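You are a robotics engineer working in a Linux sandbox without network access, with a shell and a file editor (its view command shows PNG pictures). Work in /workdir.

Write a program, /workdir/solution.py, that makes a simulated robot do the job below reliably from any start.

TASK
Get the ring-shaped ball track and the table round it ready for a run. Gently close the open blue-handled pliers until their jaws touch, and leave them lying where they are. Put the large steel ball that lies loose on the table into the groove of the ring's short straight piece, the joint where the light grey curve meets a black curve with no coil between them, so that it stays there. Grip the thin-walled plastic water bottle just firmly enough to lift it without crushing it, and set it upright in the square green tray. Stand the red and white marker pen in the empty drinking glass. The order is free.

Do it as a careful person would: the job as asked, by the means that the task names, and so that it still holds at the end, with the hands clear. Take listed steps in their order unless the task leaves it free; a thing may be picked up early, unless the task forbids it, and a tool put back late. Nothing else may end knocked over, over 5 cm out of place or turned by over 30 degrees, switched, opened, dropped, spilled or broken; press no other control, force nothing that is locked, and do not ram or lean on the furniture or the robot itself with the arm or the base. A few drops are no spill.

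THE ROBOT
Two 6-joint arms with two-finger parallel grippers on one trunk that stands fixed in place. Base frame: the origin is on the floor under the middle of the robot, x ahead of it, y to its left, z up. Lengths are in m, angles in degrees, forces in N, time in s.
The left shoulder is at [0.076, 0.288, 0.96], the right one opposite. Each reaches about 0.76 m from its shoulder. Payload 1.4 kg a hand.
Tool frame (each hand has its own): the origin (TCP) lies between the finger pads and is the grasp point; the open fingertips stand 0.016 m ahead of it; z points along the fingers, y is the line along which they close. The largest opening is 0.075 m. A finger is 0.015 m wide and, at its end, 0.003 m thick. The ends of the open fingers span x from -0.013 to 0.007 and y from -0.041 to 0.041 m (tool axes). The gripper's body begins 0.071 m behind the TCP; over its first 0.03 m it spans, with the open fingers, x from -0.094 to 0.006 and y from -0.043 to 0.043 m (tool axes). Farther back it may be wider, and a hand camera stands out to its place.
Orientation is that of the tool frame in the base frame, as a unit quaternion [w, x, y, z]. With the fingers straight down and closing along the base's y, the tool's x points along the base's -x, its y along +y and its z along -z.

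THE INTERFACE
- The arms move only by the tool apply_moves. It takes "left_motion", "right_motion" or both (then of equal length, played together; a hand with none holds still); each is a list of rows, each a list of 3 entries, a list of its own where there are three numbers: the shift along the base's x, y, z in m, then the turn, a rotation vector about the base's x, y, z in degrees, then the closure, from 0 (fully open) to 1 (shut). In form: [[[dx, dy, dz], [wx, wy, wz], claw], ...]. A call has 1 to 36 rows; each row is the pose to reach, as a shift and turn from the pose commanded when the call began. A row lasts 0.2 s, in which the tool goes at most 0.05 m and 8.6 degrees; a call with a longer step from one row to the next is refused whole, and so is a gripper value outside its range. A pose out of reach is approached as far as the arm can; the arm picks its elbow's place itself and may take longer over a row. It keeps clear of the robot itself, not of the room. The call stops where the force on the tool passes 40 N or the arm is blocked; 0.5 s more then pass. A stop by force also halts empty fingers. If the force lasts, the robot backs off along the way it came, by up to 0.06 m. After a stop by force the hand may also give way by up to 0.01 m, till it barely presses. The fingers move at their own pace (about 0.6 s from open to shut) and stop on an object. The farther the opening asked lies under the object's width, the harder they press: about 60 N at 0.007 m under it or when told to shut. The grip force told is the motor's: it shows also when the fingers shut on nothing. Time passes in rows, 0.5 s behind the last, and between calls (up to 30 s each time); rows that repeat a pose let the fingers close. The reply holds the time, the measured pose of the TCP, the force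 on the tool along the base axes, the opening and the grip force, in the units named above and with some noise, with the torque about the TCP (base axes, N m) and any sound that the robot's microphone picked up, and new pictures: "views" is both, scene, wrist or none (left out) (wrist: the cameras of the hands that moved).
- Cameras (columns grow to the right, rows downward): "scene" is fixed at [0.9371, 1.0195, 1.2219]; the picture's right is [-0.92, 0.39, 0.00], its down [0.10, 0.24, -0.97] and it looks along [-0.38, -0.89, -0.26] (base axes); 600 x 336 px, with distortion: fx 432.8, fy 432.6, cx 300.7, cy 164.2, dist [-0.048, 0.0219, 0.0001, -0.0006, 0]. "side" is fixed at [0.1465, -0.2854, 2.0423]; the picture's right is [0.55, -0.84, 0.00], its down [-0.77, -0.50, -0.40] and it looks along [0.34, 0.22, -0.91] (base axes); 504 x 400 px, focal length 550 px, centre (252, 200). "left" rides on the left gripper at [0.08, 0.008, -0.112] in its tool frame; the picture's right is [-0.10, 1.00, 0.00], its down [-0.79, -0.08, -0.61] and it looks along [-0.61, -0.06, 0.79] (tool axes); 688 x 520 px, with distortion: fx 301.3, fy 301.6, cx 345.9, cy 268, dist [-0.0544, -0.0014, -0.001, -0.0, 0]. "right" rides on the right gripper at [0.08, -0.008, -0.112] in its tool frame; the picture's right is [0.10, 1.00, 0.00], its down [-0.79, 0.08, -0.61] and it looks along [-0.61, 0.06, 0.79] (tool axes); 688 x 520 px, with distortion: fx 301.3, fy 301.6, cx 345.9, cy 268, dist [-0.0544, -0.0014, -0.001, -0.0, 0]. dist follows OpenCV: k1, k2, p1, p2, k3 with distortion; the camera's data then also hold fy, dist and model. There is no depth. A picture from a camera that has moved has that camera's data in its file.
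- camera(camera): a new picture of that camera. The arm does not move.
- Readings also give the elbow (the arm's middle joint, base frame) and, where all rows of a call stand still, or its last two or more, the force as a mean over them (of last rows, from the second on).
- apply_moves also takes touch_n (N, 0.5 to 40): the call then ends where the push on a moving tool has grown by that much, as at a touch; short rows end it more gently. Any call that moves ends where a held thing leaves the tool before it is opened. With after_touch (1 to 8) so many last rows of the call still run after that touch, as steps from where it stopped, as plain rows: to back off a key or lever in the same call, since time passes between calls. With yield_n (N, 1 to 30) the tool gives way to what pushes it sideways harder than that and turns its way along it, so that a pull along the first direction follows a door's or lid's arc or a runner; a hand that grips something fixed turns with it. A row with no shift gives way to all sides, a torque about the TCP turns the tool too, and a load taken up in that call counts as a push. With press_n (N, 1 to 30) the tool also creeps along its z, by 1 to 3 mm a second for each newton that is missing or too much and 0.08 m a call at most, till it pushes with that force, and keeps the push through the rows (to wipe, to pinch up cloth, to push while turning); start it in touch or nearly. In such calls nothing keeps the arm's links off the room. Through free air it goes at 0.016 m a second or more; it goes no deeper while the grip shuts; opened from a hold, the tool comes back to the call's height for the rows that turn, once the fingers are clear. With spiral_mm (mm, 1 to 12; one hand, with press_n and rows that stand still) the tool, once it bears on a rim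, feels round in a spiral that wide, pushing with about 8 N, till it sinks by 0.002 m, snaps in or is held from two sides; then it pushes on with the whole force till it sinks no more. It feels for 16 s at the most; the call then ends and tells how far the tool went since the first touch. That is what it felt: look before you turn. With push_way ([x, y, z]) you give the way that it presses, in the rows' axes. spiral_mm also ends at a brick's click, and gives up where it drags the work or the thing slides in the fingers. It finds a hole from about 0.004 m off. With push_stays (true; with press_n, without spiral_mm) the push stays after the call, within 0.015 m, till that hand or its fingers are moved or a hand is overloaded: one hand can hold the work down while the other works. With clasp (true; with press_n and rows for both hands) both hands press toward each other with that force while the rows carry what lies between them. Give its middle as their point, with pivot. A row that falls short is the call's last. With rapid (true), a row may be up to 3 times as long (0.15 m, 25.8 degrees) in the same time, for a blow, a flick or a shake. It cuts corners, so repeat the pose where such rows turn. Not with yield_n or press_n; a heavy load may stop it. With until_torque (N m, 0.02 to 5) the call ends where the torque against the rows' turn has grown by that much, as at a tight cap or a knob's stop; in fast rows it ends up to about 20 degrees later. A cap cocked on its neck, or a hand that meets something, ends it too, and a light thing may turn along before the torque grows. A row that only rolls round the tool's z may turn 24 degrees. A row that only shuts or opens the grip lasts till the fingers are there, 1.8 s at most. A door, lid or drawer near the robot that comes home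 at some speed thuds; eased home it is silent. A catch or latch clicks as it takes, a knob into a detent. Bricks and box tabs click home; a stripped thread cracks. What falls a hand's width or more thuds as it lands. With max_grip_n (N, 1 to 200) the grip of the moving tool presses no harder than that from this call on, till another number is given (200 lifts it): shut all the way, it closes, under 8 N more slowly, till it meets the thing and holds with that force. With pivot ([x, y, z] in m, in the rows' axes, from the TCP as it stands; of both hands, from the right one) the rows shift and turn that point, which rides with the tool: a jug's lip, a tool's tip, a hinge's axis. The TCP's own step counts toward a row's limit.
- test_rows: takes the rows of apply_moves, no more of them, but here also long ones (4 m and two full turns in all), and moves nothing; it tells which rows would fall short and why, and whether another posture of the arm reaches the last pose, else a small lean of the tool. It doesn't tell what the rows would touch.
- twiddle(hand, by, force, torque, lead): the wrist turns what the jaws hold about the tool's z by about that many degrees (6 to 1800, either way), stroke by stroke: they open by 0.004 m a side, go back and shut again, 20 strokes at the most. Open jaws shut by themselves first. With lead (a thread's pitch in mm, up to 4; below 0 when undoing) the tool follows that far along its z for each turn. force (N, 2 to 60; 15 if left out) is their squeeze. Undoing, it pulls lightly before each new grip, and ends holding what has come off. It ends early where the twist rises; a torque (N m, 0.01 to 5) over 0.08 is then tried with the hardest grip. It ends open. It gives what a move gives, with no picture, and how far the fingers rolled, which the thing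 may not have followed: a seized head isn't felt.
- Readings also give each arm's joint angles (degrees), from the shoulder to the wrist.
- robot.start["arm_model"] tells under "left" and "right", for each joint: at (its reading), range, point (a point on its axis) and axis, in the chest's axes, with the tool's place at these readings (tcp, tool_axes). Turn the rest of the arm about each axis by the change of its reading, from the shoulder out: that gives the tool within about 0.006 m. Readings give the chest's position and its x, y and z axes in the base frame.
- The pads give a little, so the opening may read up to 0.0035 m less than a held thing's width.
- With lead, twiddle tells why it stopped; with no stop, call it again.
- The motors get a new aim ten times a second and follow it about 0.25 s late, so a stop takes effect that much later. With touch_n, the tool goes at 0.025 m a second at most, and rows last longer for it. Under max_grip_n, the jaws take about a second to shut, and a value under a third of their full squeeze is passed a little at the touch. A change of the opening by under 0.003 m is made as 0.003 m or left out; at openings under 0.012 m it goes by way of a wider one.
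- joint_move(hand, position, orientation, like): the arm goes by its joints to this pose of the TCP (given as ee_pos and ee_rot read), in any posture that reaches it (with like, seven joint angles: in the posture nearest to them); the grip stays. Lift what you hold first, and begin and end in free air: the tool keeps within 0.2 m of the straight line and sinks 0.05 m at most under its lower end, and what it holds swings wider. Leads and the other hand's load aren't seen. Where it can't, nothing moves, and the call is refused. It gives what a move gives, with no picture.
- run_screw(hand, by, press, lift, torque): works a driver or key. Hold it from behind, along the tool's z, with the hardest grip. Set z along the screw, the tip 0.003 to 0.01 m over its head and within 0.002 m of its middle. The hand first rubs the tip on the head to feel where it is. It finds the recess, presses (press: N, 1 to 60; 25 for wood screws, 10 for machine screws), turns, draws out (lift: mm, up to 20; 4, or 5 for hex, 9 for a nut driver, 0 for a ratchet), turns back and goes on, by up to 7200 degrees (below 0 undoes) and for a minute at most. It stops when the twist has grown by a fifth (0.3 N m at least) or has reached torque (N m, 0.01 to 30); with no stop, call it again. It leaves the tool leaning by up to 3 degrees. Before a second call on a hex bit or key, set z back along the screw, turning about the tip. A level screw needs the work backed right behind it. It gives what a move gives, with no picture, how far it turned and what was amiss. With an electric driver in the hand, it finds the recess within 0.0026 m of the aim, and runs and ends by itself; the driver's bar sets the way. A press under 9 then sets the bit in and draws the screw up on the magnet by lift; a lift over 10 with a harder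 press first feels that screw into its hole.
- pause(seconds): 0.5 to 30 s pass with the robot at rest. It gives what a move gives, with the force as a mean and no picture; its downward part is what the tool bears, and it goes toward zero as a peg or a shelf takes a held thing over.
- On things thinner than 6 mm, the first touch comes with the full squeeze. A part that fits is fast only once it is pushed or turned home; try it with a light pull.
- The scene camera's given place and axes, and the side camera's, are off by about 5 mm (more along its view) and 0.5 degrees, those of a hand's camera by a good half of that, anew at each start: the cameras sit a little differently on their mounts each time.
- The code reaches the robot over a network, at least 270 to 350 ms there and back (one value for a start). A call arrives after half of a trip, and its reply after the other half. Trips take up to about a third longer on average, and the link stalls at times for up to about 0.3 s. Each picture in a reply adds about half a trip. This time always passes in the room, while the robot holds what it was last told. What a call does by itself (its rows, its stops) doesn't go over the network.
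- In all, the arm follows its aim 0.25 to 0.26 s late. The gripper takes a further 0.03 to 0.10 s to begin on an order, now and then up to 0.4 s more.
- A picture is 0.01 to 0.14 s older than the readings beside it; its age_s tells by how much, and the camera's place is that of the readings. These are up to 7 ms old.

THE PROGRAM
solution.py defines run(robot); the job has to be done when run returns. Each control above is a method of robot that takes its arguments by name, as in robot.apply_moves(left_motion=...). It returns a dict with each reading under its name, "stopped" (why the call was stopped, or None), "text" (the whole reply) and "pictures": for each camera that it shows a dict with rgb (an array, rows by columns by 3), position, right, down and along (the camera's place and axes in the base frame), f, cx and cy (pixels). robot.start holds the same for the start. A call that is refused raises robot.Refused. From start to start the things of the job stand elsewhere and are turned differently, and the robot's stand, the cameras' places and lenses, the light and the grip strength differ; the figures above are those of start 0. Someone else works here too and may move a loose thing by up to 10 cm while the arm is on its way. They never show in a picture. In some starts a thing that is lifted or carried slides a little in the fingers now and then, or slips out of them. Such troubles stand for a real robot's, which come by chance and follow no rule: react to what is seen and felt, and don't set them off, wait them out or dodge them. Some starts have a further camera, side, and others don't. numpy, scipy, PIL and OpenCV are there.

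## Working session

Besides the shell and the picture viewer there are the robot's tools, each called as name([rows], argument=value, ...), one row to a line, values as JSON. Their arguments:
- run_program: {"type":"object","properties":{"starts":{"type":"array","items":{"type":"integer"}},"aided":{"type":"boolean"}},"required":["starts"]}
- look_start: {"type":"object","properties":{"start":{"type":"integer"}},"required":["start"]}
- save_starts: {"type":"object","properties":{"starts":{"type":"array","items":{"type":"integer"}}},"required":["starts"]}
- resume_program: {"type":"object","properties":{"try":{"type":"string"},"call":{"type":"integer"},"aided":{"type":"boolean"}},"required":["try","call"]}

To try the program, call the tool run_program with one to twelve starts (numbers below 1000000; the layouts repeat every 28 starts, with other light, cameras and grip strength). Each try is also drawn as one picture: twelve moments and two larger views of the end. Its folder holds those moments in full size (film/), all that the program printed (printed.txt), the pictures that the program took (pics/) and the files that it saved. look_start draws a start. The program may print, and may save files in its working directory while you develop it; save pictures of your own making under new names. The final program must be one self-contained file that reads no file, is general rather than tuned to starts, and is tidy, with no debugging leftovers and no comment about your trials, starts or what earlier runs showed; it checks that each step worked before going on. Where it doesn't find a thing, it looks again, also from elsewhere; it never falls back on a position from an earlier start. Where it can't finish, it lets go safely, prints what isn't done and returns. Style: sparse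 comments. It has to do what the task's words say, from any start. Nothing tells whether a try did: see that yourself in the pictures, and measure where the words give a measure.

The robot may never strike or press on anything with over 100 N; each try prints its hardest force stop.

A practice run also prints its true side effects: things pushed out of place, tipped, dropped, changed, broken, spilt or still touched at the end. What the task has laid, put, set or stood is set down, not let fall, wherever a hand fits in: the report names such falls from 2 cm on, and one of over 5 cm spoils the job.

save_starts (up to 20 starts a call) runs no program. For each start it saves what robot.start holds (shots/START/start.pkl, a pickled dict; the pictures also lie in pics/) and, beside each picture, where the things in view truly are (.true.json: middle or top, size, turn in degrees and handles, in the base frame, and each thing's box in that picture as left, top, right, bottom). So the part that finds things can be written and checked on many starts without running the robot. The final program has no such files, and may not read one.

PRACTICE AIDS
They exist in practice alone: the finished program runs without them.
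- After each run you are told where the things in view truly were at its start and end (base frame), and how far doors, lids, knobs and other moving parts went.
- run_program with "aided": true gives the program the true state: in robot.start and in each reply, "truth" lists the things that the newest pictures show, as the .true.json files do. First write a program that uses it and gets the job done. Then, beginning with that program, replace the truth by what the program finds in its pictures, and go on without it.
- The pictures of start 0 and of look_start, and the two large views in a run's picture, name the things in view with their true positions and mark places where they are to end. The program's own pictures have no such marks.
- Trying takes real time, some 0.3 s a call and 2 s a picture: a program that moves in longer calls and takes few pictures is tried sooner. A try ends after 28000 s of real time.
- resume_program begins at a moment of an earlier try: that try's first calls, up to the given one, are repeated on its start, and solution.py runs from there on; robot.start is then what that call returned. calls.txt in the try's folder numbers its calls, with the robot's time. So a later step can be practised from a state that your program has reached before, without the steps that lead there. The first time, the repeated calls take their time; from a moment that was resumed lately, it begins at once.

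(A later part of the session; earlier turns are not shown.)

```bash
cd /workdir && cat src/e_arm.py
```

```text
# ---------------------------------------------------------------- moving the arms

FULL_GAP = 0.075
PARK = [-20, 0, 92, 76, 0, 0]
BENT_ELBOW = 45
# How far a joint's command has to lead it, going down and going up (degrees); refined as the arm moves.
USUAL_LEAD = np.array([[-0.2, -0.9, -0.9, -0.4, -0.3, -0.25], [0.2, 0.7, 0.3, 0.7, 0.3, 0.25]])
GIVE = np.array([0.72, 0.72, 0.72, 5, 5, 5])  # degrees per N m


def slack(q):
    """Degrees to the nearest joint limit; below 0 where out of reach."""
    return np.nan_to_num(np.minimum(q - LOWER, UPPER - q).min(-1), nan=-99)


def eased(hand, path, pace=1.0, rows=None):
    """The path as lists of rows, one for each call, that start and end slowly; in one call if rows is given."""
    p, r = forward(hand, path)
    turned = np.degrees(norm(rotvec(r[1:] @ inverted(r[:-1]))))
    steps = np.max([norm(np.diff(p, axis=0)) / 0.042, turned / 6.5, np.abs(np.diff(path, axis=0)).max(1) / 8], 0)
    progress = np.r_[0, np.cumsum(steps / pace + 1e-6)]
    calls = 1 if rows else int(np.ceil(progress[-1] / 16))
    t = np.linspace(0, 1, (rows or int(1.5 * progress[-1] / calls) + 2) + 1)[1:]
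    marks = (np.arange(calls)[:, None] + t * t * (3 - 2 * t)) * progress[-1] / calls
    return np.stack([np.interp(marks, progress, joint) for joint in path.T], -1)


class Arm:
    def __init__(self, job, hand):
        self.job, self.hand = job, hand
        self.errors = ARM_USUAL
        self.command = self.joints
        self.leads = USUAL_LEAD.copy()
        self.last_way = np.zeros(6)
        self.closure = 0.0
        self.holding, self.weight, self.held_gap = None, 0.0, 0.0
        self.held = np.zeros(3), np.eye(3)
        self.picked = self.way_out = None
        self.stopped_at = []

    @property
    def joints(self):
        return from_reading(self.hand, self.job.reading[self.hand + "_joint angles"])

    @property
    def gap(self):
        return self.job.reading[self.hand + "_finger_gap"]

    @property
    def grip(self):
        return self.job.reading[self.hand + "_grip_force"]

    @property
    def load(self):
        return moved(LOADS[self.holding], *self.held)

    @property
    def other(self):
        return self.job.arms[HANDS[self.hand == "left"]]

    def pose(self, q=None):
        return true_pose(self.hand, self.errors, self.joints if q is None else q)

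    def solve(self, p, r):
        q = inverse(self.hand, p - base_shift(self.hand, self.errors), r)
        return q - joint_error(self.errors, q - self.errors[:6])

    def sag(self, q):
        """How far the command has to lead the joints for each newton that hangs on the tool."""
        rise = forward(self.hand, q[..., None, :] + 0.01 * np.eye(6))[0][..., 2] - forward(self.hand, q)[0][..., 2:]
        return GIVE * np.degrees(rise / 0.01)

    def lead(self):
        return self.command - self.joints - self.weight * self.sag(self.joints)

    def friction(self, change):
        return np.where(change > 0, self.leads[1], self.leads[0])

    def balls(self, q, on_tool):
        shift = base_shift(self.hand, self.errors)
        parts = zip((UPPER_ARM_BALLS, FOREARM_BALLS, WRIST_BALLS, on_tool), links(self.hand, q + joint_error(self.errors, q)))
        return np.concatenate([moved(balls, p + shift, r) for balls, (p, r) in parts], -2)

    def body(self, q=None):
        return self.balls(self.joints if q is None else q, np.r_[PALM, finger_balls(self.gap), self.load])

    def obstacles(self, but=()):
        return self.job.solids(but) + [balls_solid(self.other.body() + [0, 0, 0, 0.01])]

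    def line(self, start, p, r, steps=20):
        p0, r0 = self.pose(start)
        share = np.linspace(0, 1, steps)[:, None]
        return self.solve(p0 + share * (p - p0), rotmat(share * rotvec(r @ r0.T)) @ r0)

    def strain(self, q):
        """Cost of postures: with a straight elbow or a wide swing, the joints' friction reads as a large force."""
        cost = 4 * ramp(q[..., 2], 70, 25) ** 2 + 2 * ramp(np.abs(q[..., 4]), 45, 75) ** 2
        return cost + sum(3 * ramp(np.abs(q - bad).max(-1), 20, 5) for bad in self.stopped_at)

    def rate(self, p, r, away, gap, touched=()):
        """Cost of going straight from p + away to each pose; the fingers alone may come near what is touched."""
        q = self.solve(p + np.linspace(0, 1, 4)[:, None, None] * away, r)
        margin = slack(q).min(0)
        able, room = margin > 3, np.full(len(p), -1.0)
        if able.any():
            fingers = moved(finger_balls(gap), *self.pose(q[:, able]))
            solids = self.obstacles(but=("table",) + tuple(touched))
            room[able] = np.minimum(clearance(fingers, solids) + 0.003,
                                    clearance(self.balls(q[:, able], PALM), self.obstacles())).min(0)
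        cost = 3 * ramp(room, 0.025, 0.005) ** 2 + ramp(margin, 15, 3) ** 2 + self.strain(q).max(0)
        return np.where(room > 0.005, cost, np.inf)

    def route(self, goal, start=None, straight=False, safe=0.03):
        """Legs of a clear way to the goal posture; straight legs keep a load upright."""
        start = self.joints if start is None else start
        if min(slack(start), slack(goal)) < -3:
            raise NoWay(f"out of the {self.hand} arm's reach")
        random = np.random.default_rng(0)
        for count, spreads in [(150, [0.3, 1])] + 5 * [(25, [1, 1.4])]:
            share, spread = random.choice([0, 0.25, 0.5, 0.75, 1], (count, 1)), random.choice(spreads, (count, 1))
            if straight:
                (p0, p1), (r0, r1) = self.pose(np.array([start, goal]))
                aside = spread * np.c_[random.normal(0, 0.07, (count, 2)), random.uniform(0, 0.16, count)]
                vias = self.solve(p0 + share * (p1 - p0) + aside,
                                  turn(2, random.normal(0, 8, count)) @ rotmat(share * rotvec(r1 @ r0.T)) @ r0)
            else:
                vias = start + share * (goal - start) + spread * random.normal([0, -15, 0, -5, 0, 0], 18, (count, 6))
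            vias = vias[(slack(vias) > 3) & (vias[:, 2] > min(BENT_ELBOW, start[2], goal[2]))]
            if legs := self.connect(np.r_[[start, goal], vias], straight, safe):
                return legs
        raise NoWay(f"no clear way for the {self.hand} arm")

    def connect(self, nodes, straight, safe):
        """Legs of a short way from the first posture to the second, by way of the others; a leg is checked when needed."""
        solids = self.obstacles()
        room = clearance(self.body(nodes), solids)
        keep = (room > 0.6 * safe) | (np.arange(len(nodes)) < 2)
        nodes, room = nodes[keep], room[keep]
        marks = moved(grid([0, 0.08], [0], [0, -0.2], [0]), *self.pose(nodes))
        lengths = norm(marks[:, None] - marks).max(-1) + 0.0005 * np.abs(nodes[:, None] - nodes).max(-1)
        costs, legs, share = lengths + 0.05, {}, np.linspace(0, 1, 24)
        for _ in range(200):
            before, chain = dijkstra(costs, indices=1, return_predecessors=True)[1], [0]
            if before[0] < 0:
                break
            while chain[-1] != 1:
                chain.append(before[chain[-1]])
            pairs = list(zip(chain, chain[1:]))
            if all(pair in legs for pair in pairs):
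                return [legs[pair] for pair in pairs]
            for i, j in (pair for pair in pairs if pair not in legs):
                leg = self.line(nodes[i], *self.pose(nodes[j]), 24) if straight else np.linspace(nodes[i], nodes[j], 24)
                legs[i, j], legs[j, i], cost = leg, leg[::-1], np.inf
                if slack(leg[1:]).min() > -1:
                    free = clearance(self.body(leg), solids)
                    wanted = np.minimum(room[i] + 0.2 * share * lengths[i, j], room[j] + 0.2 * (1 - share) * lengths[i, j])
                    if free.min() > min(0.01, room[i] - 0.002, room[j] - 0.002):
                        cost = costs[i, j] + 30 * max(0, np.max(np.minimum(wanted, safe) - free))
                costs[i, j] = costs[j, i] = cost
        return None

    def send(self, commands, closures=None, **options):
        p0, r0 = forward(self.hand, self.command)
        p, r = forward(self.hand, commands)
        closures = np.broadcast_to(self.closure if closures is None else closures, len(commands))
        rows = zip((p - p0).tolist(), np.degrees(rotvec(r @ r0.T)).tolist(), closures.tolist())
        stopped = self.job.call("apply_moves", **{self.hand + "_motion": [list(row) for row in rows]}, **options)["stopped"]
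        lost, blocked = "left the tool" in str(stopped), "blocked" in str(stopped)
        self.command = self.joints if stopped else commands[-1]
        if stopped:
            self.last_way = np.zeros(6)
        if self.holding and (lost or self.gap < self.held_gap - 0.005):
            name, (p, r) = self.holding, self.pose()
            self.unload()
            self.job.slips[name] += 1
            self.way_out = p - 0.07 * r[:, 2], r
            raise Failed(f"the {name} slipped out")
        if blocked and self.weight:  # the arm has sagged since the stop
            self.command = commands[-1] - self.weight * self.sag(self.joints) - self.friction(commands[-1] - commands[0])
            raise Blocked(f"the {self.hand} arm {stopped}")
        arrived = blocked and norm(forward(self.hand, self.joints)[0] - p[-1]) < 0.03
        if stopped and not lost and not arrived:
            self.stopped_at.append(self.joints)
            raise Failed(f"the {self.hand} arm {stopped}")

    def follow(self, path, pace=1.0, kick=1.0):
        """Plays a path of postures, easing in and out, with the command leading the joints by their friction."""
        if slack(path[1:]).min() < -3:
            raise Failed(f"out of the {self.hand} arm's reach")
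        lead, path = self.lead(), np.r_[[self.joints], path[1:]]
        change = path[-1] - path[len(path) // 2 - 1]
        way = np.sign(change) * (np.abs(change) > 0.04)
        anew = (way != 0) & ((way != self.last_way) | (np.abs(change) > 3))
        path = path + self.weight * self.sag(path) + lead
        path += kick * anew * (self.friction(way) - lead) * ramp(np.linspace(0, 1, len(path)), 0, 0.4)[:, None]
        for commands in eased(self.hand, path, pace):
            self.send(commands)
        self.last_way = np.where(way != 0, way, self.last_way)
        return way * (np.abs(change) > 1)

    def glide(self, path, pace=1.0):
        """Follows a path through free air; an empty hand learns the joints' friction from it."""
        way = self.follow(path, pace) * (self.holding is None)
        for row, sign in enumerate((-1, 1)):
            self.leads[row] += 0.5 * (way == sign) * (np.clip(self.lead(), -2.5, 2.5) - self.leads[row])

    def travel(self, goal, pace=1.0, **options):
        if not np.allclose(goal, self.joints, 0, 1.5):
            for leg in self.route(goal, **options):
                self.glide(leg, pace)

    def approach(self, p, r, **options):
        """Goes to a pose in free air, to which the hand returns when it backs out."""
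        self.way_out = None
        self.travel(self.solve(p, r), **options)
        self.way_out = p, r

    def back_out(self):
        way_out, self.way_out = self.way_out, None
        if way_out:
            self.slide(*way_out, 0.3)

    def hold(self, name):
        """Notes how a thing that the fingers have closed on, and so centred, sits in the hand."""
        self.holding, self.held_gap, self.picked = name, self.gap, self.job.things.pop(name)
        p, r = self.pose()
        self.held = r.T @ (self.picked.at - p), r.T @ turn(2, self.picked.yaw)
        self.held[0][1] -= self.load[:, 1].mean()

    def carried(self):
        p, r = self.pose()
        return p + r @ self.held[0], r @ self.held[1]

    def placing(self, at, axes):
        """Tool poses that give the held thing these poses."""
        r = axes @ self.held[1].T
        return at - r @ self.held[0], r

    def unload(self):
        if self.holding:
            at, axes = self.carried()
            self.job.things[self.holding] = Thing(np.r_[at[:2], self.job.calibration.table], bearing(axes[:, 0]))
        self.holding, self.weight = None, 0.0

    def hand_over(self):
        """Leaves the weight to what the held thing stands on."""
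        weight, self.weight = self.weight, 0.0
        self.send(np.linspace(self.command, self.command - weight * self.sag(self.joints), 13)[1:])

    def hop(self, lifted, p, r, height, weight):
        """Lifts a load, carries it over, brings it down and leaves its weight to the ground, all in one call."""
        over = self.solve(p + height * UP, r)
        legs = self.route(over, start=lifted, straight=True, safe=0.015)
        path = np.concatenate([[self.joints, lifted]] + [leg[1:] for leg in legs] + [self.line(over, p, r, 4)[1:]])
        commands = path[1:] + self.friction(np.diff(path, axis=0))
        commands = np.r_[[self.command], commands + weight * self.sag(path[1:]), commands[-1:]]
        self.weight, self.last_way = 0.0, np.zeros(6)
        self.send(eased(self.hand, commands, rows=36)[0])

    def slide(self, p, r, pace=0.4):
        self.follow(self.line(self.joints, p, r), pace)

    def reach(self, p, r, within=0.0015, pace=0.4):
        """Goes straight to a pose, and corrects what friction leaves over."""
        self.slide(p, r, pace)
        for n in range(6):
            self.rest()
            if norm(self.pose()[0] - p) < within * (1 + n / 4):
                break
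            self.follow(self.line(self.joints, p, r, 4), 0.3, kick=0.85 ** (n + 1))

    def lower(self, p, r, within=0.0012, tries=4):
        """Comes down to a pose at which something may touch, without forcing it."""
        for n in range(tries):
            self.follow(self.line(self.joints, p, r, 8), 0.15, kick=1.0 if n == 0 else 0.5)
            self.rest()
            if self.pose()[0][2] - p[2] < within:
                break

    def rest(self):
        for _ in range(5):
            before = np.array(self.job.reading[self.hand + "_ee_pos"])
            if norm(self.job.call("pause", seconds=0.5)[self.hand + "_ee_pos"] - before) < 0.0006:
                break

    def park(self):
        q = mirrored(self.hand, PARK)
        if self.job.calibration:
            self.errors = self.job.calibration.errors[self.hand]
            self.travel(q)
        else:
            self.glide(np.linspace(self.joints, q, 24))
        p, r = forward(self.hand, q)
        x, y, z, w = Rotation.from_matrix(r).as_quat().tolist()
        self.job.call("joint_move", hand=self.hand, position=p.tolist(), orientation=[w, x, y, z], like=to_reading(self.hand, q))
        self.command = q
        if self.closure:
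            self.open()

    def open(self, gap=FULL_GAP, rows=2, **options):
        if self.weight:
            self.hand_over()
        self.unload()
        self.closure = max(0.0, 1 - gap / FULL_GAP)
        closures = np.linspace(1 - self.gap / FULL_GAP, self.closure, rows + 1)[1:]
        self.send(np.tile(self.command, (rows, 1)), np.clip(closures, 0, 1), **options)

    def squeeze(self, force):
        self.closure = 1.0
        for _ in range(6):
            before = self.gap
            self.send(np.tile(self.command, (4, 1)), max_grip_n=force)
            if abs(before - self.gap) < 0.0005:
                break

    def look(self, at_load=False, refit=True):
        """A picture; unless it is meant to show what the other hand holds, that counts as hiding the scene."""
        self.rest()
        picture = self.job.robot.camera(camera=self.hand)["pictures"][self.hand]
        other = self.other.body()
        view = View(self.hand, picture, self.job.reading, other[:len(other) - at_load * len(self.other.load)])
        view.place(self.errors)
        if refit and self.job.calibration:
            self.job.calibration.locate(view)
            self.errors = view.errors
        return view

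    def aim(self, points, elevation, unlike=(), clear_of=()):
        """Takes the camera to where it sees all the points, from a side unlike that of the given views."""
        points = np.array(points)
        target = points.mean(0)
        heading, tilt, roll, distance = grid(range(0, 360, 20), range(5, 70, 12), range(0, 360, 30), (0.25, 0.32, 0.42, 0.55)).T
        r = tool_axes(heading, tilt, roll)
        eyes = target - distance[:, None] * (r @ unit(np.array([-0.27, 0, 1])))
        q = self.solve(eyes - r @ CAMERA_AT[self.hand], r)
        q, eyes, r = (values[(slack(q) > 5) & (q[:, 2] > BENT_ELBOW)] for values in (q, eyes, r))
        rays = unit(points - eyes[:, None])
        seen = rays @ r
        off_picture = ramp(np.abs(seen[..., 0] + 0.26), 0.2, 0.32) + ramp(np.abs(seen[..., 1]), 0.45, 0.65)
        sights = np.linspace(eyes[:, None], points - 0.05 * rays, 10, axis=2)
        in_the_way = [balls_solid(balls.reshape(-1, 4)) for balls in clear_of]
        opaque = in_the_way + self.job.solids(but=set(self.job.things) - {"bottle"} | {"table"})
        in_sight = np.min([solid(sights).min(-1) for solid in opaque + [balls_solid(self.other.body())]], 0)
        cost = np.mean(9 * off_picture + 5 * ramp(in_sight, 0.025, -0.005), 1) + 2 * norm(eyes - target)
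        cost += ((np.degrees(np.arcsin(unit(eyes - target)[:, 2])) - elevation) / 15) ** 2
        cost += 0.002 * np.abs(q - self.joints).max(-1) + self.strain(q)
        for view in unlike:
            cost += 2 * ramp(norm(unit(eyes - target) - unit(view.at - target)), 0.6, 0)
        solids = self.obstacles() + in_the_way
        for k in np.argsort(cost):
            if clearance(self.body(q[k]), solids) > 0.04:
                return self.travel(q[k])
        raise NoWay(f"no viewpoint for the {self.hand} camera")
```

```bash
cd /workdir && head -c 2500 runs/013_start2/printed.txt; echo; echo ----; cat dev/x6.py | head -60
```

```text
[{'name': 'large steel ball', 'centre': [0.581, 0.191, 0.809], 'size': [0.018, 0.018, 0.018], 'yaw': -20.0, 'tilt': 61, 'foot_top_z': [0.797, 0.822]}, {'name': 'straight track groove', 'top': [0.584, 0.189, 0.791], 'size': [0.04, 0.017], 'yaw': -9.0}, {'name': 'straight track piece', 'centre': [0.583, 0.184, 0.781], 'size': [0.043, 0.058, 0.063], 'yaw': -9.0, 'tilt': 0, 'foot_top_z': [0.75, 0.813]}]
0 [-7.94, 2.02, 3.26] [0.58186631 0.19520799 0.8325538 ] [([0.582, 0.19, 0.809], 59)] [([0.584, 0.189, 0.791], -10.0)]
1 [-5.61, 2.22, 6.63] [0.58554949 0.19451687 0.83162869] [([0.583, 0.19, 0.809], 54)] [([0.584, 0.188, 0.791], -10.0)]
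2 [1.6, 0.46, 3.83] [0.59582255 0.18878344 0.80815939] [([0.576, 0.19, 0.808], 98)] [([0.573, 0.189, 0.791], -11.0)]
3 [-7.52, 2.41, 6.01] [0.59667581 0.18782161 0.80722824] [([0.577, 0.19, 0.808], 97)] [([0.574, 0.189, 0.791], -11.0)]
4 [-7.12, 2.6, 8.25] [0.60035654 0.1859733  0.80670729] [([0.581, 0.188, 0.809], 97)] [([0.577, 0.188, 0.792], -12.0)]
[([0.564, 0.189, 0.808], 69)]
   bottle plan right 0.36 [0.    0.    0.112] [ 0.85286853  0.49240388 -0.17364818]
   lid off [-0.01397028 -0.007618    0.        ] -0.01587193577468954
4 0.0609 5.2 [] [{'size': [0.064, 0.064, 0.213], 'yaw': -46.0, 'tilt': 0}]
6 0.0609 5.0 [] [{'size': [0.064, 0.064, 0.213], 'yaw': -46.0, 'tilt': 0}]
8 0.0609 5.2 [] [{'size': [0.064, 0.064, 0.213], 'yaw': -46.0, 'tilt': 0}]
10 0.0606 10.0 [] [{'size': [0.064, 0.064, 0.213], 'yaw': -46.0, 'tilt': 0}]
12 0.0606 10.3 [] [{'size': [0.064, 0.064, 0.213], 'yaw': -46.0, 'tilt': 0}]
15 0.06 13.7 [] [{'size': [0.064, 0.064, 0.213], 'yaw': -46.0, 'tilt': 0}]
18 0.06 14.9 [] [{'size': [0.064, 0.064, 0.213], 'yaw': -46.0, 'tilt': 0}]
21 0.0597 19.4 [] [{'size': [0.064, 0.064, 0.213], 'yaw': -46.0, 'tilt': 0}]
25 0.0591 24.5 [] [{'size': [0.064, 0.064, 0.213], 'yaw': -46.0, 'tilt': 0}]
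30 0.0588 29.7 [] [{'size': [0.064, 0.064, 0.213], 'yaw': -46.0, 'tilt': 0}]
35 0.0588 29.9 [] [{'size': [0.064, 0.064, 0.213], 'yaw': -46.0, 'tilt': 0}]
40 0.0588 29.7 [] [{'size': [0.064, 0.064, 0.213], 'yaw': -46.0, 'tilt': 0}]
50 0.0576 53.0 [] [{'size': [0.064, 0.064, 0.213], 'yaw': -46.0, 'tilt': 0}]

----
WATCHDOG=500
A=np.array([21,30,62,60,20,-95.])
PARK=np.array([-20,0,92,76,0,0.])
def mir(h,q): return q*np.array([-SIDE[h],1,1,1,-SIDE[h],-SIDE[h]])
def run(robot):
    b=Rec(robot)
    def jm(h,q):
        p,r=forward(h,q); b.joint_move(hand=h,position=p.tolist(),orientation=Rotation.from_matrix(r).as_quat(scalar_first=True).tolist(),like=to_reading(h,q))
    try:
        for h in HANDS: jm(h,mir(h,PARK))
        b.tag='view'; h='right'
        D=[[0]*6,[15,0,0,0,0,0],[-15,0,0,0,0,0],[0]*6,[0,-12,0,0,0,0],[0,-24,0,0,0,0],[0]*6,[0,0,-12,0,0,0],[0,0,-24,0,0,0],[0,0,0,20,0,0],[0,0,0,-15,0,0],[0,0,0,-30,0,0],[0,0,0,0,20,0],[0,0,0,0,-20,0],[0,0,0,0,-40,0],[0,0,0,0,0,40],[0,0,0,0,0,80],[0,0,0,0,0,130],[0,0,0,0,0,190],[0]*6]
        for d in D: jm(h,A+d); b.pause(seconds=1.5); b.camera(camera=h)
    finally: b.save()
```

```bash
cd /workdir && cat src/f_job.py; sed -n 1,40p dev/y2.py; cat dev/restore.py
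```

```text
# ---------------------------------------------------------------- the scene

SURVEY = np.array([[60, 5, 86, 81, -48, 86], [48, 43, 49, 51, -33, 105], [12, 22, 69, 47, 9, 107], [30, 0, 95, 65, 0, 0],
                   [35, 30, 60, 75, 0, -45], [21, 34, 56, 64, 23, -95], [9, -10, 121, 11, 28, -107]])
TRUNK = post(np.array([0, -0.4, 0]), np.array([0, 0.4, 0]), 0.12, 0.88)
PLACED = {"pen": ("standing pen", "glass", find_standing_pen), "ball": ("seated ball", "ring", find_seated_ball)}


class Job:
    def __init__(self, robot):
        self.robot, self.reading = robot, robot.start
        self.calibration, self.things = None, {}
        self.on_table, self.doubted, self.slips = [], {}, Counter()
        self.arms = {hand: Arm(self, hand) for hand in HANDS}

    def call(self, name, **arguments):
        try:
            self.reading = getattr(self.robot, name)(**arguments)
        except self.robot.Refused as refusal:
            raise Failed(f"{name} was refused: {refusal}")
        return self.reading

    def thing(self, name):
        if name not in self.things:
            raise NoWay(f"no {name} in sight")
        return self.things[name]

    def solids(self, but=()):
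        table = [] if "table" in but else [lambda points: points[..., 2] - self.calibration.table]
        return table + [TRUNK] + [solid for name, thing in self.things.items() if name not in but
                                  for solid in solids_of(name, thing)]

    def pictures_from(self, postures):
        views = []
        for arm in self.arms.values():
            arm.park()
        for arm in self.arms.values():
            for q in postures:
                arm.glide(np.linspace(arm.joints, mirrored(arm.hand, q), 24))
                views.append(arm.look())
            arm.glide(np.linspace(arm.joints, mirrored(arm.hand, PARK), 24))
        return views

    def calibrate(self):
        for _ in range(3):
            self.calibration = None
            self.calibration = Calibration(self.pictures_from(SURVEY))
            if self.calibration.support > 400:
                break

    def look_round(self):
        """Finds all things anew, from further viewpoints if some are missing."""
        self.things = {}
        for postures in ([0, 1, 5], [2, 4], [0, 3, 6]):
            views = self.pictures_from(SURVEY[postures])
            if all([self.look_for(name, views) for name in KINDS]):
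                break

    def look_for(self, name, views):
        placed, holder, find_placed = PLACED.get(name, (name, None, None))
        if name in self.things or placed in self.things:
            return True
        if holder in self.things and (thing := find_placed(views, self.things[holder])):
            self.things[placed] = thing
            return True

        def free(points):
            return np.min([solid(points + 0.004 * UP) for solid in self.solids(but=["table"])], 0) > 0.005

        thing = find(name, views, np.array([0.6, 0, self.calibration.table]), 0.33, free if name == "ball" else None)
        if thing:
            self.things[name] = thing
            outline = circle(CURVE_RADIUS, 12) + [0, CURVE_RADIUS + STRAIGHT / 2] if name == "ring" else [(0, 0)]
            self.on_table += [thing.point(*point)[:2] for point in outline]
        return bool(thing)

    def doubt(self, name):
        """Whether a thing that does not show may have been moved; not so where it was missed and then found again."""
        at, before = self.thing(name).at, self.doubted.get(name, np.inf)
        self.doubted[name] = at
        return norm(at - before) > 0.01

    def see_close(self, name, view):
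        """A thing as a close view shows it; fails if it seems to have been moved."""
        old = self.thing(name)
        new = find_close(name, view, old)
        if not new and self.doubt(name):
            raise Failed(f"no {name} at the known place")
        return new or old

    def confirm(self, name, view, p, r):
        """Finds a thing anew near its known place, and moves a pose along with it."""
        old, new = self.thing(name), self.see_close(name, view)
        self.things[name], turned = new, turn(2, new.yaw - old.yaw)
        return new.at + turned @ (p - old.at), turned @ r

    def find_again(self, name, watcher):
        """Looks from two sides for a thing that someone has moved."""
        old, views = self.thing(name), []
        for _ in range(2):
            watcher.aim(old.at + np.c_[circle(0.12, 4), np.full(4, 0.04)], 58, unlike=views)
            views.append(watcher.look())
        new = find(name, views, old.at, 0.13)
        if not new:
            raise Failed(f"lost sight of the {name}")
        self.things[name] = new


# ---------------------------------------------------------------- picking up and putting down

HOVER = 0.06
CARRY = 0.045
SPARE = 0.018
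BOTTLE_WEIGHT = 3.1


def cheapest(costs, what):
    if not np.isfinite(costs).any():
        raise NoWay(f"no way to {what}")
    return np.unravel_index(np.argmin(costs), np.shape(costs))


def over_table(job, centre, r, gap):
    """Tool positions that have a point between the fingers and the fingertips just over the table."""
    tips = grid([-0.008, 0.007], [-gap / 2 - 0.003, gap / 2 + 0.003], [0.016])
    depth = (centre[..., 2] + (r[..., 2, :] @ tips.T).min(-1) - job.calibration.table - 0.002) / r[..., 2, 2]
    return centre - depth[..., None] * r[..., 2]


def rate_grips(arm, name, centre, r, width):
    return arm.rate(over_table(arm.job, centre, r, width + SPARE), r, HOVER * UP, width + SPARE, [name])


def come_down(arm, name, centre, r, width):
    """Brings the open fingers down round a point of a thing on the table, after a close look at it."""
    job, gap = arm.job, width + SPARE
    arm.open(gap)
    arm.approach(over_table(job, centre, r, gap) + HOVER * UP, r)
    centre, r = job.confirm(name, arm.look(), centre, r)
    p = over_table(job, centre, r, gap)
    arm.reach(p + 0.022 * UP, r)
    job.see_close(name, arm.look(refit=False))
    arm.lower(p, r)
    return centre, r


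def pick_up(arm, name, centre, r, width):
    centre, r = come_down(arm, name, centre, r, width)
    arm.open(width + 0.006)
    arm.lower(over_table(arm.job, centre, r, width + 0.006), r)
    arm.squeeze(25)
    if not width - 0.005 < arm.gap < width + 0.004:
        raise Failed(f"the fingers missed the {name}")
    # The thing lines up with the pads; its x is taken toward the camera's side.
    r = arm.pose()[1]
    arm.job.thing(name).yaw = bearing(np.cross(UP, r[:, 1]))
    arm.hold(name)
    arm.back_out()


def free_places(job, name, thing):
    """Places and turns at which a thing would lie free, among the places where things have been seen."""
    x, y, spin = grid(np.linspace(-0.24, 0.24, 17), np.linspace(-0.24, 0.24, 17), range(-180, 180, 15)).T
    at, yaw = thing.at + np.c_[x, y, 0 * x], thing.yaw + spin
    balls = moved(LOADS[name], at, turn(2, yaw))
    effort = 3 * np.hypot(x, y) + np.abs(spin) / 180
    among = Delaunay(job.on_table, qhull_options="QJ").find_simplex(balls[..., :2]).min(1) >= 0
    keep = np.flatnonzero(among | (effort < 0.01))
    room = clearance(balls[keep], job.solids(but=["table", name]))
    keep, room = keep[room > 0.005], room[room > 0.005]
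    return at[keep], yaw[keep], effort[keep] + ramp(room, 0.025, 0.005)


def way_back(r):
    return -0.07 * unit(r[..., 2] * [1, 1, 0])


def lifted_pose(arm):
    """The hand's pose with the bottle at carrying height; outside the tray, it draws back a little to ease the arm."""
    job, (at, axes) = arm.job, arm.carried()
    p, r = arm.placing(np.r_[at[:2], job.calibration.table + CARRY], turn(2, bearing(axes[:, 0])))
    return p + 0.25 * way_back(r) * (norm(at - job.thing("tray").at) > 0.07), r


def put_down(arm, at, yaw, cost):
    """Sets the held thing down at the best of these places."""
    bottle, gap = arm.holding == "bottle", min(arm.gap + 0.014, FULL_GAP)
    p, r = arm.placing(at, turn(2, yaw))
    k, = cheapest(cost + arm.rate(p, r, way_back(r) if bottle else HOVER * UP, gap), f"put the {arm.holding} down")
    p, r = p[k], r[k]
    if bottle:
        arm.hop(arm.solve(*lifted_pose(arm)), p, r, CARRY, BOTTLE_WEIGHT)
        arm.way_out = p + way_back(r), r
    else:
        arm.approach(p + HOVER * UP, r)
        arm.reach(p + 0.015 * UP, r, within=0.004, pace=0.2)
        arm.lower(p, r, within=0.002, tries=2)
    arm.open(gap, rows=4)
    arm.back_out()


def let_go(job):
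    """Frees both hands after a mishap and takes them back."""
    for arm in job.arms.values():
        for _ in range(4):
            with suppress(Failed):
                if arm.holding:
                    arm.back_out()
                    put_down(arm, *free_places(job, arm.holding, arm.picked))
        with suppress(Failed):
            arm.open(arm.gap + 0.02, rows=4)
            arm.back_out()
    go_back(job)


def go_back(job):
    for arm in 2 * list(job.arms.values()):
        with suppress(NoWay):
            arm.errors = job.calibration.errors[arm.hand]
            arm.travel(mirrored(arm.hand, PARK))
WATCHDOG=1200
def run(robot):
    import traceback
    b=Rec(robot); job=Job(b)
    try:
        b.tag='view'; job.calibrate(); print('support',round(job.calibration.support),'table',round(job.calibration.table,4))
        pickle.dump((job.calibration.errors,job.calibration.table,[(v.at,v.axes) for v in job.calibration.views]),open('cal.pkl','wb'))
        b.tag='round'; job.look_round(); print({k:round(t.score,2) for k,t in job.things.items()})
        for task in (close_pliers,seat_ball,move_bottle,stand_pen):
            b.tag=task.__name__; n=len(b.log)
            try:
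                task(job); print(b.tag,'ok',n,len(b.log))
                if task==move_bottle: job.things['bottle']=Thing(job.things['tray'].at)
            except Failed as e:
                print(b.tag,'FAILED',e,n,len(b.log))
                for a in job.arms.values():
                    a.open(); a.back_out()
            for a in job.arms.values(): a.park()
        b.tag='round'; job.look_round(); print({k:round(t.score,2) for k,t in job.things.items()})
    except Exception: traceback.print_exc()
    finally: b.save()

def restore(b,run,k):
    job=Job(b); L=pickle.load(open(f'/workdir/runs/{run}/log.pkl','rb')); V=[]
    for d in L[:k+1]:
        A=d['args']
        for c,P in d['pictures'].items():
            if d['tag'] in('view','round'): P=dict(P); P['rgb']=cv2.imdecode(P['rgb'],1)[...,::-1]; v=View(c,P,d); v.tag=d['tag']; V.append(v)
        if d['call']=='joint_move': job.arms[A['hand']].command=from_reading(A['hand'],A['like'])
        for h,a in job.arms.items():
            if h+'_motion' in A:
                s,w,a.closure=A[h+'_motion'][-1]; p,r=forward(h,a.command); a.command=inverse(h,p+s,rotmat(np.radians(w))@r)
                if d.get('stopped'): a.command=from_reading(h,d[h+'_joint angles'])
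    C=Calibration.__new__(Calibration); C.errors,C.table,P=pickle.load(open(f'/workdir/runs/{run}/cal.pkl','rb')); C.views=[v for v in V if v.tag=='view'][-14:]
    for v,(a,r) in zip(C.views,P): v.at,v.axes,v.errors=a,r,C.errors[v.hand]
    job.calibration=C; R=[v for v in V if v.tag=='round'][-4:]
    for v in R: C.locate(v)
    for h,a in job.arms.items(): a.errors=C.errors[h]
    job.things={n:t for n in KINDS if (t:=find(n,R,np.array([.6,0,C.table]),.33))}
    return job
def tru(job,name): return [(t.get('centre',t.get('top')),t.get('now',t.get('tilt',t.get('yaw')))) for t in job.reading['truth'] if t['name']==name]
```

```bash
cd /workdir && cat src/g_tasks.py
```

```text
# ---------------------------------------------------------------- the pliers

def pliers_shut(job):
    return "pliers" in job.things and job.things["pliers"].opening <= 2


def close_pliers(job):
    """Pinches the jaws: squeezing the slanted handles would drive the pliers out of their place."""
    pliers, arms = job.thing("pliers"), list(job.arms.values())
    around, tilt = grid((0, 180), range(-30, 45, 5)).T
    r = tool_axes(pliers.yaw + around, tilt)
    centre, width = pliers.point(0.024, 0, 0.005), 0.02
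    costs = [rate_grips(arm, "pliers", centre, r, width) + np.abs(tilt) / 30 + around / 360 for arm in arms]
    hand, k = cheapest(costs, "reach the pliers")
    arm = arms[hand]
    come_down(arm, "pliers", centre, r[k], width)
    arm.open(0.0125, rows=8, max_grip_n=7)
    for gap in np.linspace(0.0095, 0.0055, 5):
        arm.open(gap)
        arm.rest()
        if arm.grip > 3 and arm.gap < 0.0115:
            break
    arm.open(arm.gap + 0.016, rows=4)
    arm.back_out()


# ---------------------------------------------------------------- the ball

def ball_seated(job):
    return "seated ball" in job.things


def seat_ball(job):
    ball, ring, arms = job.thing("ball"), job.thing("ring"), list(job.arms.values())
    width = 2 * BALL_RADIUS
    around, tilt, lean = grid((0, 180), range(-20, 50, 5), (15, 20, 25, 30)).T
    # The groove opens toward the inside of the ring, and the hand leans the same way.
    over_groove = turn(2, ring.yaw) @ turn(0, -lean) @ tool_axes(around, tilt)
    mouth = ring.point(0, 0.002, 0.069)
    release = [arm.rate(mouth - 0.009 * over_groove[..., 2], over_groove, 0.04 * UP, width + 0.008, ["ring"])
               + np.abs(tilt) / 40 + np.abs(lean - 25) / 20 for arm in arms]
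    heading, tilt, roll = grid(range(-90, 91, 15), range(0, 50, 5), range(-90, 91, 15)).T
    r = tool_axes(heading, tilt, roll)
    centre = ball.point(0, 0, BALL_RADIUS)
    costs = [rate_grips(arm, "ball", centre, r, width) + tilt / 30 + 5 * np.abs(r[:, 2, 1]) + np.abs(roll) / 300 + cost.min()
             for arm, cost in zip(arms, release)]
    hand, k = cheapest(costs, "bring the ball to the groove")
    arm = arms[hand]
    pick_up(arm, "ball", centre, r[k], width)
    r = over_groove[release[hand].argmin()]
    p = mouth - r @ arm.load[0, :3]
    arm.approach(p + 0.04 * UP, r)
    arm.look()  # refits the arm's errors for this posture
    arm.reach(p + 0.008 * UP, r)
    arm.lower(p, r)
    arm.open(width + 0.008, rows=4)
    arm.rest()
    arm.back_out()


# ---------------------------------------------------------------- the bottle

BOTTLE_FORCE = 6
# Under the load, the hand flexes outward by about this much, which its motors do not read.
BOTTLE_FLEX = 0.008
# The robot gives up a command if a call ends with the hand farther than about this from it.
MOST_TRAIL = 0.075


def bottle_in_tray(job):
    bottle, tray = job.things.get("bottle"), job.things.get("tray")
    return bool(bottle and tray) and np.abs((bottle.at - tray.at) @ turn(2, tray.yaw)).max() < 0.03


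def rate_in_tray(arm, p, r):
    return np.maximum(*(arm.rate(p, r, away, FULL_GAP, ["bottle"]) for away in (way_back(r), CARRY * UP)))


def plan_bottle(job):
    """The cost, the arm, and its poses at the bottle and at the tray."""
    bottle, tray = job.thing("bottle"), job.thing("tray")
    heading, tilt, height, depth = grid(range(-90, 91, 5), (70, 75, 80, 85), (0.1, 0.112), (-0.008, 0, 0.005, 0.01)).T
    r = tool_axes(heading, tilt)
    p = bottle.at + height[:, None] * UP - depth[:, None] * r[..., 2]
    cost = 40 * (depth + 0.008) + 2 * (depth > 0.008) + np.abs(tilt - 80) / 20 + 20 * (height - 0.1)
    spin, plans = turn(2, np.arange(-90, 91, 5)), [(np.inf,)]
    for arm in job.arms.values():
        costs = arm.rate(p, r, way_back(r), FULL_GAP, ["bottle"]) + cost
        for k in np.argsort(costs)[:min(30, np.isfinite(costs).sum())]:
            p1, r1 = tray.at + spin @ (p[k] - bottle.at), spin @ r[k]
            total = costs[k] + rate_in_tray(arm, p1, r1) + norm(r1[..., 2] - r[k][:, 2]) / 2
            plans.append((total.min(), arm, p[k], r[k], p1[total.argmin()], r1[total.argmin()]))
    return min(plans, key=lambda plan: plan[0])


def bottle_shift(job, views):
    """How far the bottle stands from its known place, by where the rays to its lid meet; the first view counts most."""
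    lid = job.thing("bottle").point(0, 0, LID_HEIGHT)
    firmness, pull = 0.01 * np.eye(3), np.zeros(3)
    for view, weight in zip(views, (1, 0.2)):
        ray = lid_ray(view, lid, 0.018)
        if ray is not None:
            across = weight * (np.eye(3) - np.outer(ray, ray))
            firmness, pull = firmness + across, pull + across @ (view.at - lid)
        elif evidence([view], yellow, [lid[None, None]]).item() < 0 and job.doubt("bottle"):
            raise Failed("no bottle at the known place")
    return np.linalg.solve(firmness, pull) * [1, 1, 0]


def bottle_slid(arm, view):
    """Tells by its lid whether the bottle has slid down in the fingers, and notes how it sits now."""
    at, axes = arm.carried()
    lid = at + LID_HEIGHT * axes[:, 2]
    ray = lid_ray(view, lid, 0.04)
    if ray is None:
        return False
    across = UP - ray * ray[2]
    drop = (lid - view.at) @ across / across[2]
    if drop > 0.011:
        arm.held = arm.held[0] - drop * arm.held[1][:, 2], arm.held[1]
    return drop > 0.011


def grip_bottle(arm, p, r, radius, places, clear_of):
    """Closes the fingers on the bottle, while the other hand watches it and the places it is to go to."""
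    job, watcher = arm.job, arm.other
    bottle = job.thing("bottle")
    arm.approach(p + way_back(r), r)
    watcher.aim([bottle.point(0, 0, BOTTLE_TOP + CARRY)] + places, 33, clear_of=clear_of)
    shift = bottle_shift(job, [arm.look(), watcher.look()])
    bottle.at, p = bottle.at + shift, p + shift
    for share in (0.65, 0.3):
        arm.reach(p + share * way_back(r), r, within=0.002, pace=0.2)
        bottle_shift(job, [watcher.look()])
    arm.reach(p, r, within=0.002, pace=0.2)
    arm.squeeze(BOTTLE_FORCE)
    if not 2 * radius - 0.01 < arm.gap < 2 * radius + 0.006:
        raise Failed("the fingers missed the bottle")
    if job.slips["bottle"]:
        arm.squeeze(BOTTLE_FORCE + min(job.slips["bottle"], 3))
    arm.hold("bottle")
    arm.held[0][2] += BOTTLE_FLEX
    arm.way_out = None


def fetch_bottle(job):
    """Takes the bottle by its lid to where its body is easier to grip; False if there is no such place."""
    bottle, arms = job.thing("bottle"), list(job.arms.values())
    carrier = min(arms, key=lambda arm: norm(arm_base(arm.hand) - job.thing("tray").at))
    at, yaw, effort = free_places(job, "bottle", bottle)
    places, which = np.unique(at, axis=0, return_inverse=True)
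    r = tool_axes(bearing(places - arm_base(carrier.hand)), 80)
    later = carrier.rate(places + 0.112 * UP, r, way_back(r), FULL_GAP, ["bottle"])[which.ravel()]
    good = later < np.min(later[effort < 0.01], initial=np.inf) - 1.5
    heading, tilt, depth = grid(range(-90, 91, 5), range(60, 96, 5), (-0.004, 0.002, 0.008)).T
    r = tool_axes(heading, tilt)
    p = bottle.point(0, 0, LID_HEIGHT) - depth[:, None] * r[..., 2]
    costs = np.array([arm.rate(p, r, way_back(r), FULL_GAP, ["bottle"]) + np.abs(tilt - 85) / 30 + 60 * depth for arm in arms])
    if costs.min() == np.inf or not good.any():
        return False
    hand, k = cheapest(costs, "fetch the bottle")
    grip_bottle(arms[hand], p[k], r[k], LID_RADIUS, [bottle.at], [])
    put_down(arms[hand], at[good], yaw[good], (later + effort)[good])
    return True


def pose_in_tray(arm):
    p, r = arm.placing(arm.job.thing("tray").point(0, 0, 0.002), turn(2, np.arange(-180, 180, 5)))
    k, = cheapest(rate_in_tray(arm, p, r) + norm(r[..., 2] - arm.pose()[1][:, 2]) / 2, "reach the tray")
    return p[k], r[k]


def tray_moved(job, watcher, view):
    if tray_in_place(view, job.thing("tray")) or not job.doubt("tray"):
        return False
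    job.find_again("tray", watcher)
    return True


def carry_watched(arm):
    """Brings the bottle down into the tray, looking at both on the way; returns the pose aimed at, if it got that far."""
    job, watcher, (p, r) = arm.job, arm.other, lifted_pose(arm)
    arm.weight = BOTTLE_WEIGHT
    if p[2] - arm.pose()[0][2] > 0.01:
        arm.slide(p, r, 0.2)
    if bottle_slid(arm, watcher.look()):
        return None
    p, r = pose_in_tray(arm)
    arm.travel(arm.solve(p + CARRY * UP, r), pace=0.35, straight=True, safe=0.015)
    view = watcher.look()
    if bottle_slid(arm, view) or tray_moved(job, watcher, view):
        return None
    arm.reach(p + 0.028 * UP, r, within=0.003, pace=0.2)
    arm.lower(p, r, within=0.004, tries=2)
    arm.hand_over()
    return p, r


def carry_at_once(arm):
    view = arm.other.look()
    bottle_slid(arm, view)
    tray_moved(arm.job, arm.other, view)
    p, r = pose_in_tray(arm)
    arm.hop(arm.solve(*lifted_pose(arm)), p, r, CARRY, BOTTLE_WEIGHT)
    return p, r


def move_bottle(job):
    cost, *plan = plan_bottle(job)
    if cost > 3.5 and fetch_bottle(job):
        return
    cheapest([cost], "bring the bottle to the tray")
    (arm, p, r, p1, r1), tray = plan, job.thing("tray")
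    way = arm.line(arm.solve(p + CARRY * UP, r), p1 + CARRY * UP, r1, 5)
    swept = arm.balls(way[slack(way) > 0], np.r_[PALM, moved(LOADS["bottle"], r.T @ (job.thing("bottle").at - p), r.T)])
    grip_bottle(arm, p, r, BOTTLE_RADIUS, [tray.point(0, 0, BOTTLE_TOP + CARRY), tray.at], [swept])
    trail = norm(forward(arm.hand, arm.joints + BOTTLE_WEIGHT * arm.sag(arm.joints))[0] - arm.pose()[0])
    carry = carry_watched if trail < MOST_TRAIL else carry_at_once
    for _ in range(6):
        try:
            aim = carry(arm)
        except Blocked:
            aim, carry = None, carry_at_once
        arm.rest()
        if aim and arm.pose()[0][2] - aim[0][2] < 0.011 and norm((arm.pose()[0] - aim[0])[:2]) < 0.02:
            break
    else:
        raise Failed("the bottle does not come to stand in the tray")
    arm.open(rows=4)
    arm.rest()
    arm.slide(arm.pose()[0] + way_back(aim[1]), aim[1], 0.3)


# ---------------------------------------------------------------- the pen

PEN_WIDTH = 2 * PEN_RADIUS
PEN_FOOT = np.array([PEN_HALF, 0, PEN_RADIUS])


def pen_standing(job):
    return "standing pen" in job.things


def pen_grips(at, yaw, reach, pitch, lean):
    """The point to grip and the tool's axes, so far from the end that yaw points to."""
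    centre = at + PEN_RADIUS * UP + np.asarray(PEN_HALF - reach)[..., None] * level(yaw)
    return centre, turn(2, yaw) @ turn(0, lean) @ tool_axes(180, pitch)


def in_glass(arm, foot, axes):
    """The best tool pose, its way out and its cost, for standing the pen on its foot (in the tool frame)."""
    heading, ahead, aside = grid(range(-90, 91, 10), (-10, 0, 8, 15, 22), (-12, 0, 12)).T
    standing = turn(2, heading) @ turn(1, ahead) @ turn(0, aside)
    along, r = standing[..., 2], standing @ turn(2, 180) @ turn(1, 90) @ axes.T
    p = arm.job.thing("glass").point(0, 0, GLASS_FLOOR) - 0.04 * along * [1, 1, 0] - r @ foot
    away = 0.115 * unit(along + UP)
    costs = arm.rate(p, r, away, 0.04) + np.abs(ahead - 10) / 20 + np.abs(aside) / 15
    return (values[costs.argmin()] for values in (p, r, away, costs))


def rate_pen(arm, at, yaw, reach, pitch, lean=0):
    """Cost of taking the pen with each of these grips and standing it in the glass."""
    onward = np.zeros(len(yaw))
    for hold in np.unique(np.c_[reach, pitch], axis=0):
        axes = tool_axes(180, hold[1]).T
        *_, onward[(reach == hold[0]) & (pitch == hold[1])] = in_glass(arm, 0.01 * UP + hold[0] * axes[:, 0], axes)
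    cost = rate_grips(arm, "pen", *pen_grips(at, yaw, reach, pitch, lean), PEN_WIDTH)
    return cost + onward + np.abs(pitch) / 40 + np.abs(lean) / 12 + 10 * (reach - 0.095)


def turn_pen(job, least):
    """Lays the pen down where it is easier to take by its end; False if no place makes it cost less than least."""
    pen, arms = job.thing("pen"), list(job.arms.values())
    at, yaw, effort = free_places(job, "pen", pen)
    each = np.ones(len(yaw))
    later = np.min([rate_pen(arm, at, yaw + end, reach * each, pitch * each) for arm in arms for end in (0, 180)
                    for reach, pitch in ((0.108, 15), (0.108, 0), (0.12, -10), (0.12, -20))], 0)
    good = np.argsort(later + effort / 2)[:min(300, np.sum(later < least))]
    at, yaw, later = at[good], yaw[good], later[good] + effort[good] / 2
    end, reach, pitch, lean = grid((0, 180), (0.05, 0.068, 0.086), range(-45, 46, 15), range(-45, 46, 15)).T
    centre, r = pen_grips(pen.at, pen.yaw + end, reach, pitch, lean)
    costs = np.array([rate_grips(arm, "pen", centre, r, PEN_WIDTH) + np.abs(pitch) / 40 + np.abs(lean) / 20
                      + 20 * np.abs(reach - PEN_HALF) for arm in arms])
    totals = np.full(costs.shape, np.inf)
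    for hand, k in zip(*np.unravel_index(np.argsort(costs, None)[:30], costs.shape)):
        there = pen_grips(at, yaw + end[k], reach[k], pitch[k], lean[k])
        totals[hand, k] = costs[hand, k] + np.min(later + rate_grips(arms[hand], "pen", *there, PEN_WIDTH), initial=np.inf)
    if totals.min() == np.inf:
        return False
    hand, k = cheapest(totals, "turn the pen")
    pick_up(arms[hand], "pen", centre[k], r[k], PEN_WIDTH)
    put_down(arms[hand], at, yaw + end[k], later)
    return True


def pen_slid(arm, view):
    """Tells whether the pen has turned in the fingers by more than a picture's error, and notes how it sits now."""
    along, aside, angle = grid(np.linspace(-0.012, 0.024, 10), np.linspace(-0.009, 0.009, 7), range(-45, 46, 3)).T
    (at, axes), (p, r), spin = arm.held, arm.pose(), turn(1, angle)
    middles = np.einsum("nij,nj->ni", spin, at + PEN_RADIUS * axes[:, 2] + along[:, None] * axes[:, 0])
    lengthwise = spin @ axes[:, 0] @ r.T
    scores = pen_scores([view], p + middles @ r.T + aside[:, None] * unit(np.cross(lengthwise, p - view.at)), lengthwise)
    if scores.max() < max(0.3, scores[np.abs(angle) < 8].max() + 0.12):
        return False
    arm.held = spin[scores.argmax()] @ at, spin[scores.argmax()] @ axes
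    return True


def stand_pen(job):
    pen, arms = job.thing("pen"), list(job.arms.values())
    end, reach, pitch, lean = grid((0, 180), (0.095, 0.108, 0.12), range(-30, 41, 10), range(-20, 21, 10)).T
    costs = np.array([rate_pen(arm, pen.at, pen.yaw + end, reach, pitch, lean) for arm in arms])
    if costs.min() > 4 and turn_pen(job, costs.min() - 1.5):
        return
    hand, k = cheapest(costs, "bring the pen to the glass")
    arm, watcher = arms[hand], arms[hand].other
    pick_up(arm, "pen", *pen_grips(pen.at, pen.yaw + end[k], reach[k], pitch[k], lean[k]), PEN_WIDTH)
    for _ in range(4):
        glass = job.thing("glass")
        p, r, away, cost = in_glass(arm, arm.held[0] + arm.held[1] @ PEN_FOOT, arm.held[1])
        cheapest([cost], "reach the glass")
        arm.approach(p + away, r)
        rim = glass.at + np.c_[circle(GLASS_RADIUS, 3), np.full(3, GLASS_TOP)]
        watcher.aim(np.r_[rim, [glass.point(0, 0, 0.25)]], 48, clear_of=[arm.body(arm.solve(p, r))])
        arm.look()  # refits the arm's errors for this posture
        arm.reach(p + 0.95 * away, r, within=0.003)
        view = watcher.look(at_load=True)
        if pen_slid(arm, view):
            continue
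        try:
            p, r = job.confirm("glass", view, p, r)
            break
        except Failed:
            job.find_again("glass", watcher)
    else:
        raise Failed("the pen does not come over the glass")
    arm.reach(p + 0.8 * away, r, within=0.003)
    arm.slide(p + 0.1 * away, r, 0.3)
    arm.lower(p, r, within=0.003, tries=2)
    if arm.pose()[0][2] - p[2] > 0.035:
        raise Failed("the pen does not go into the glass")
    arm.open(0.045, rows=5)
    arm.rest()
    arm.back_out()
    if standing := find_standing_pen([watcher.look()], job.thing("glass")):
        job.things["standing pen"] = standing


# ---------------------------------------------------------------- the job

STEPS = {
    "close the pliers": (pliers_shut, close_pliers),
    "put the ball in the groove": (ball_seated, seat_ball),
    "set the bottle in the tray": (bottle_in_tray, move_bottle),
    "stand the pen in the glass": (pen_standing, stand_pen),
}
MOST_TRIES = 8


def undone(job):
    return [step for step, (done, _) in STEPS.items() if not done(job)]


def run(robot):
    job, tries, stuck = Job(robot), Counter(), Counter()
    try:
        job.calibrate()
        job.look_round()
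        while steps := [step for step in undone(job) if tries[step] < MOST_TRIES and stuck[step] < 3]:
            # A step that finds no way waits for the others, which may clear one.
            step = min(steps, key=lambda step: stuck[step])
            tries[step] += 1
            try:
                STEPS[step][1](job)
                go_back(job)
            except Failed as failure:
                print(f"{step}: {failure}")
                stuck[step] += isinstance(failure, NoWay)
                let_go(job)
            job.look_round()
    except Failed as failure:
        print(f"giving up: {failure}")
    print("not done: " + ", ".join(undone(job)) if undone(job) else "all done")
```

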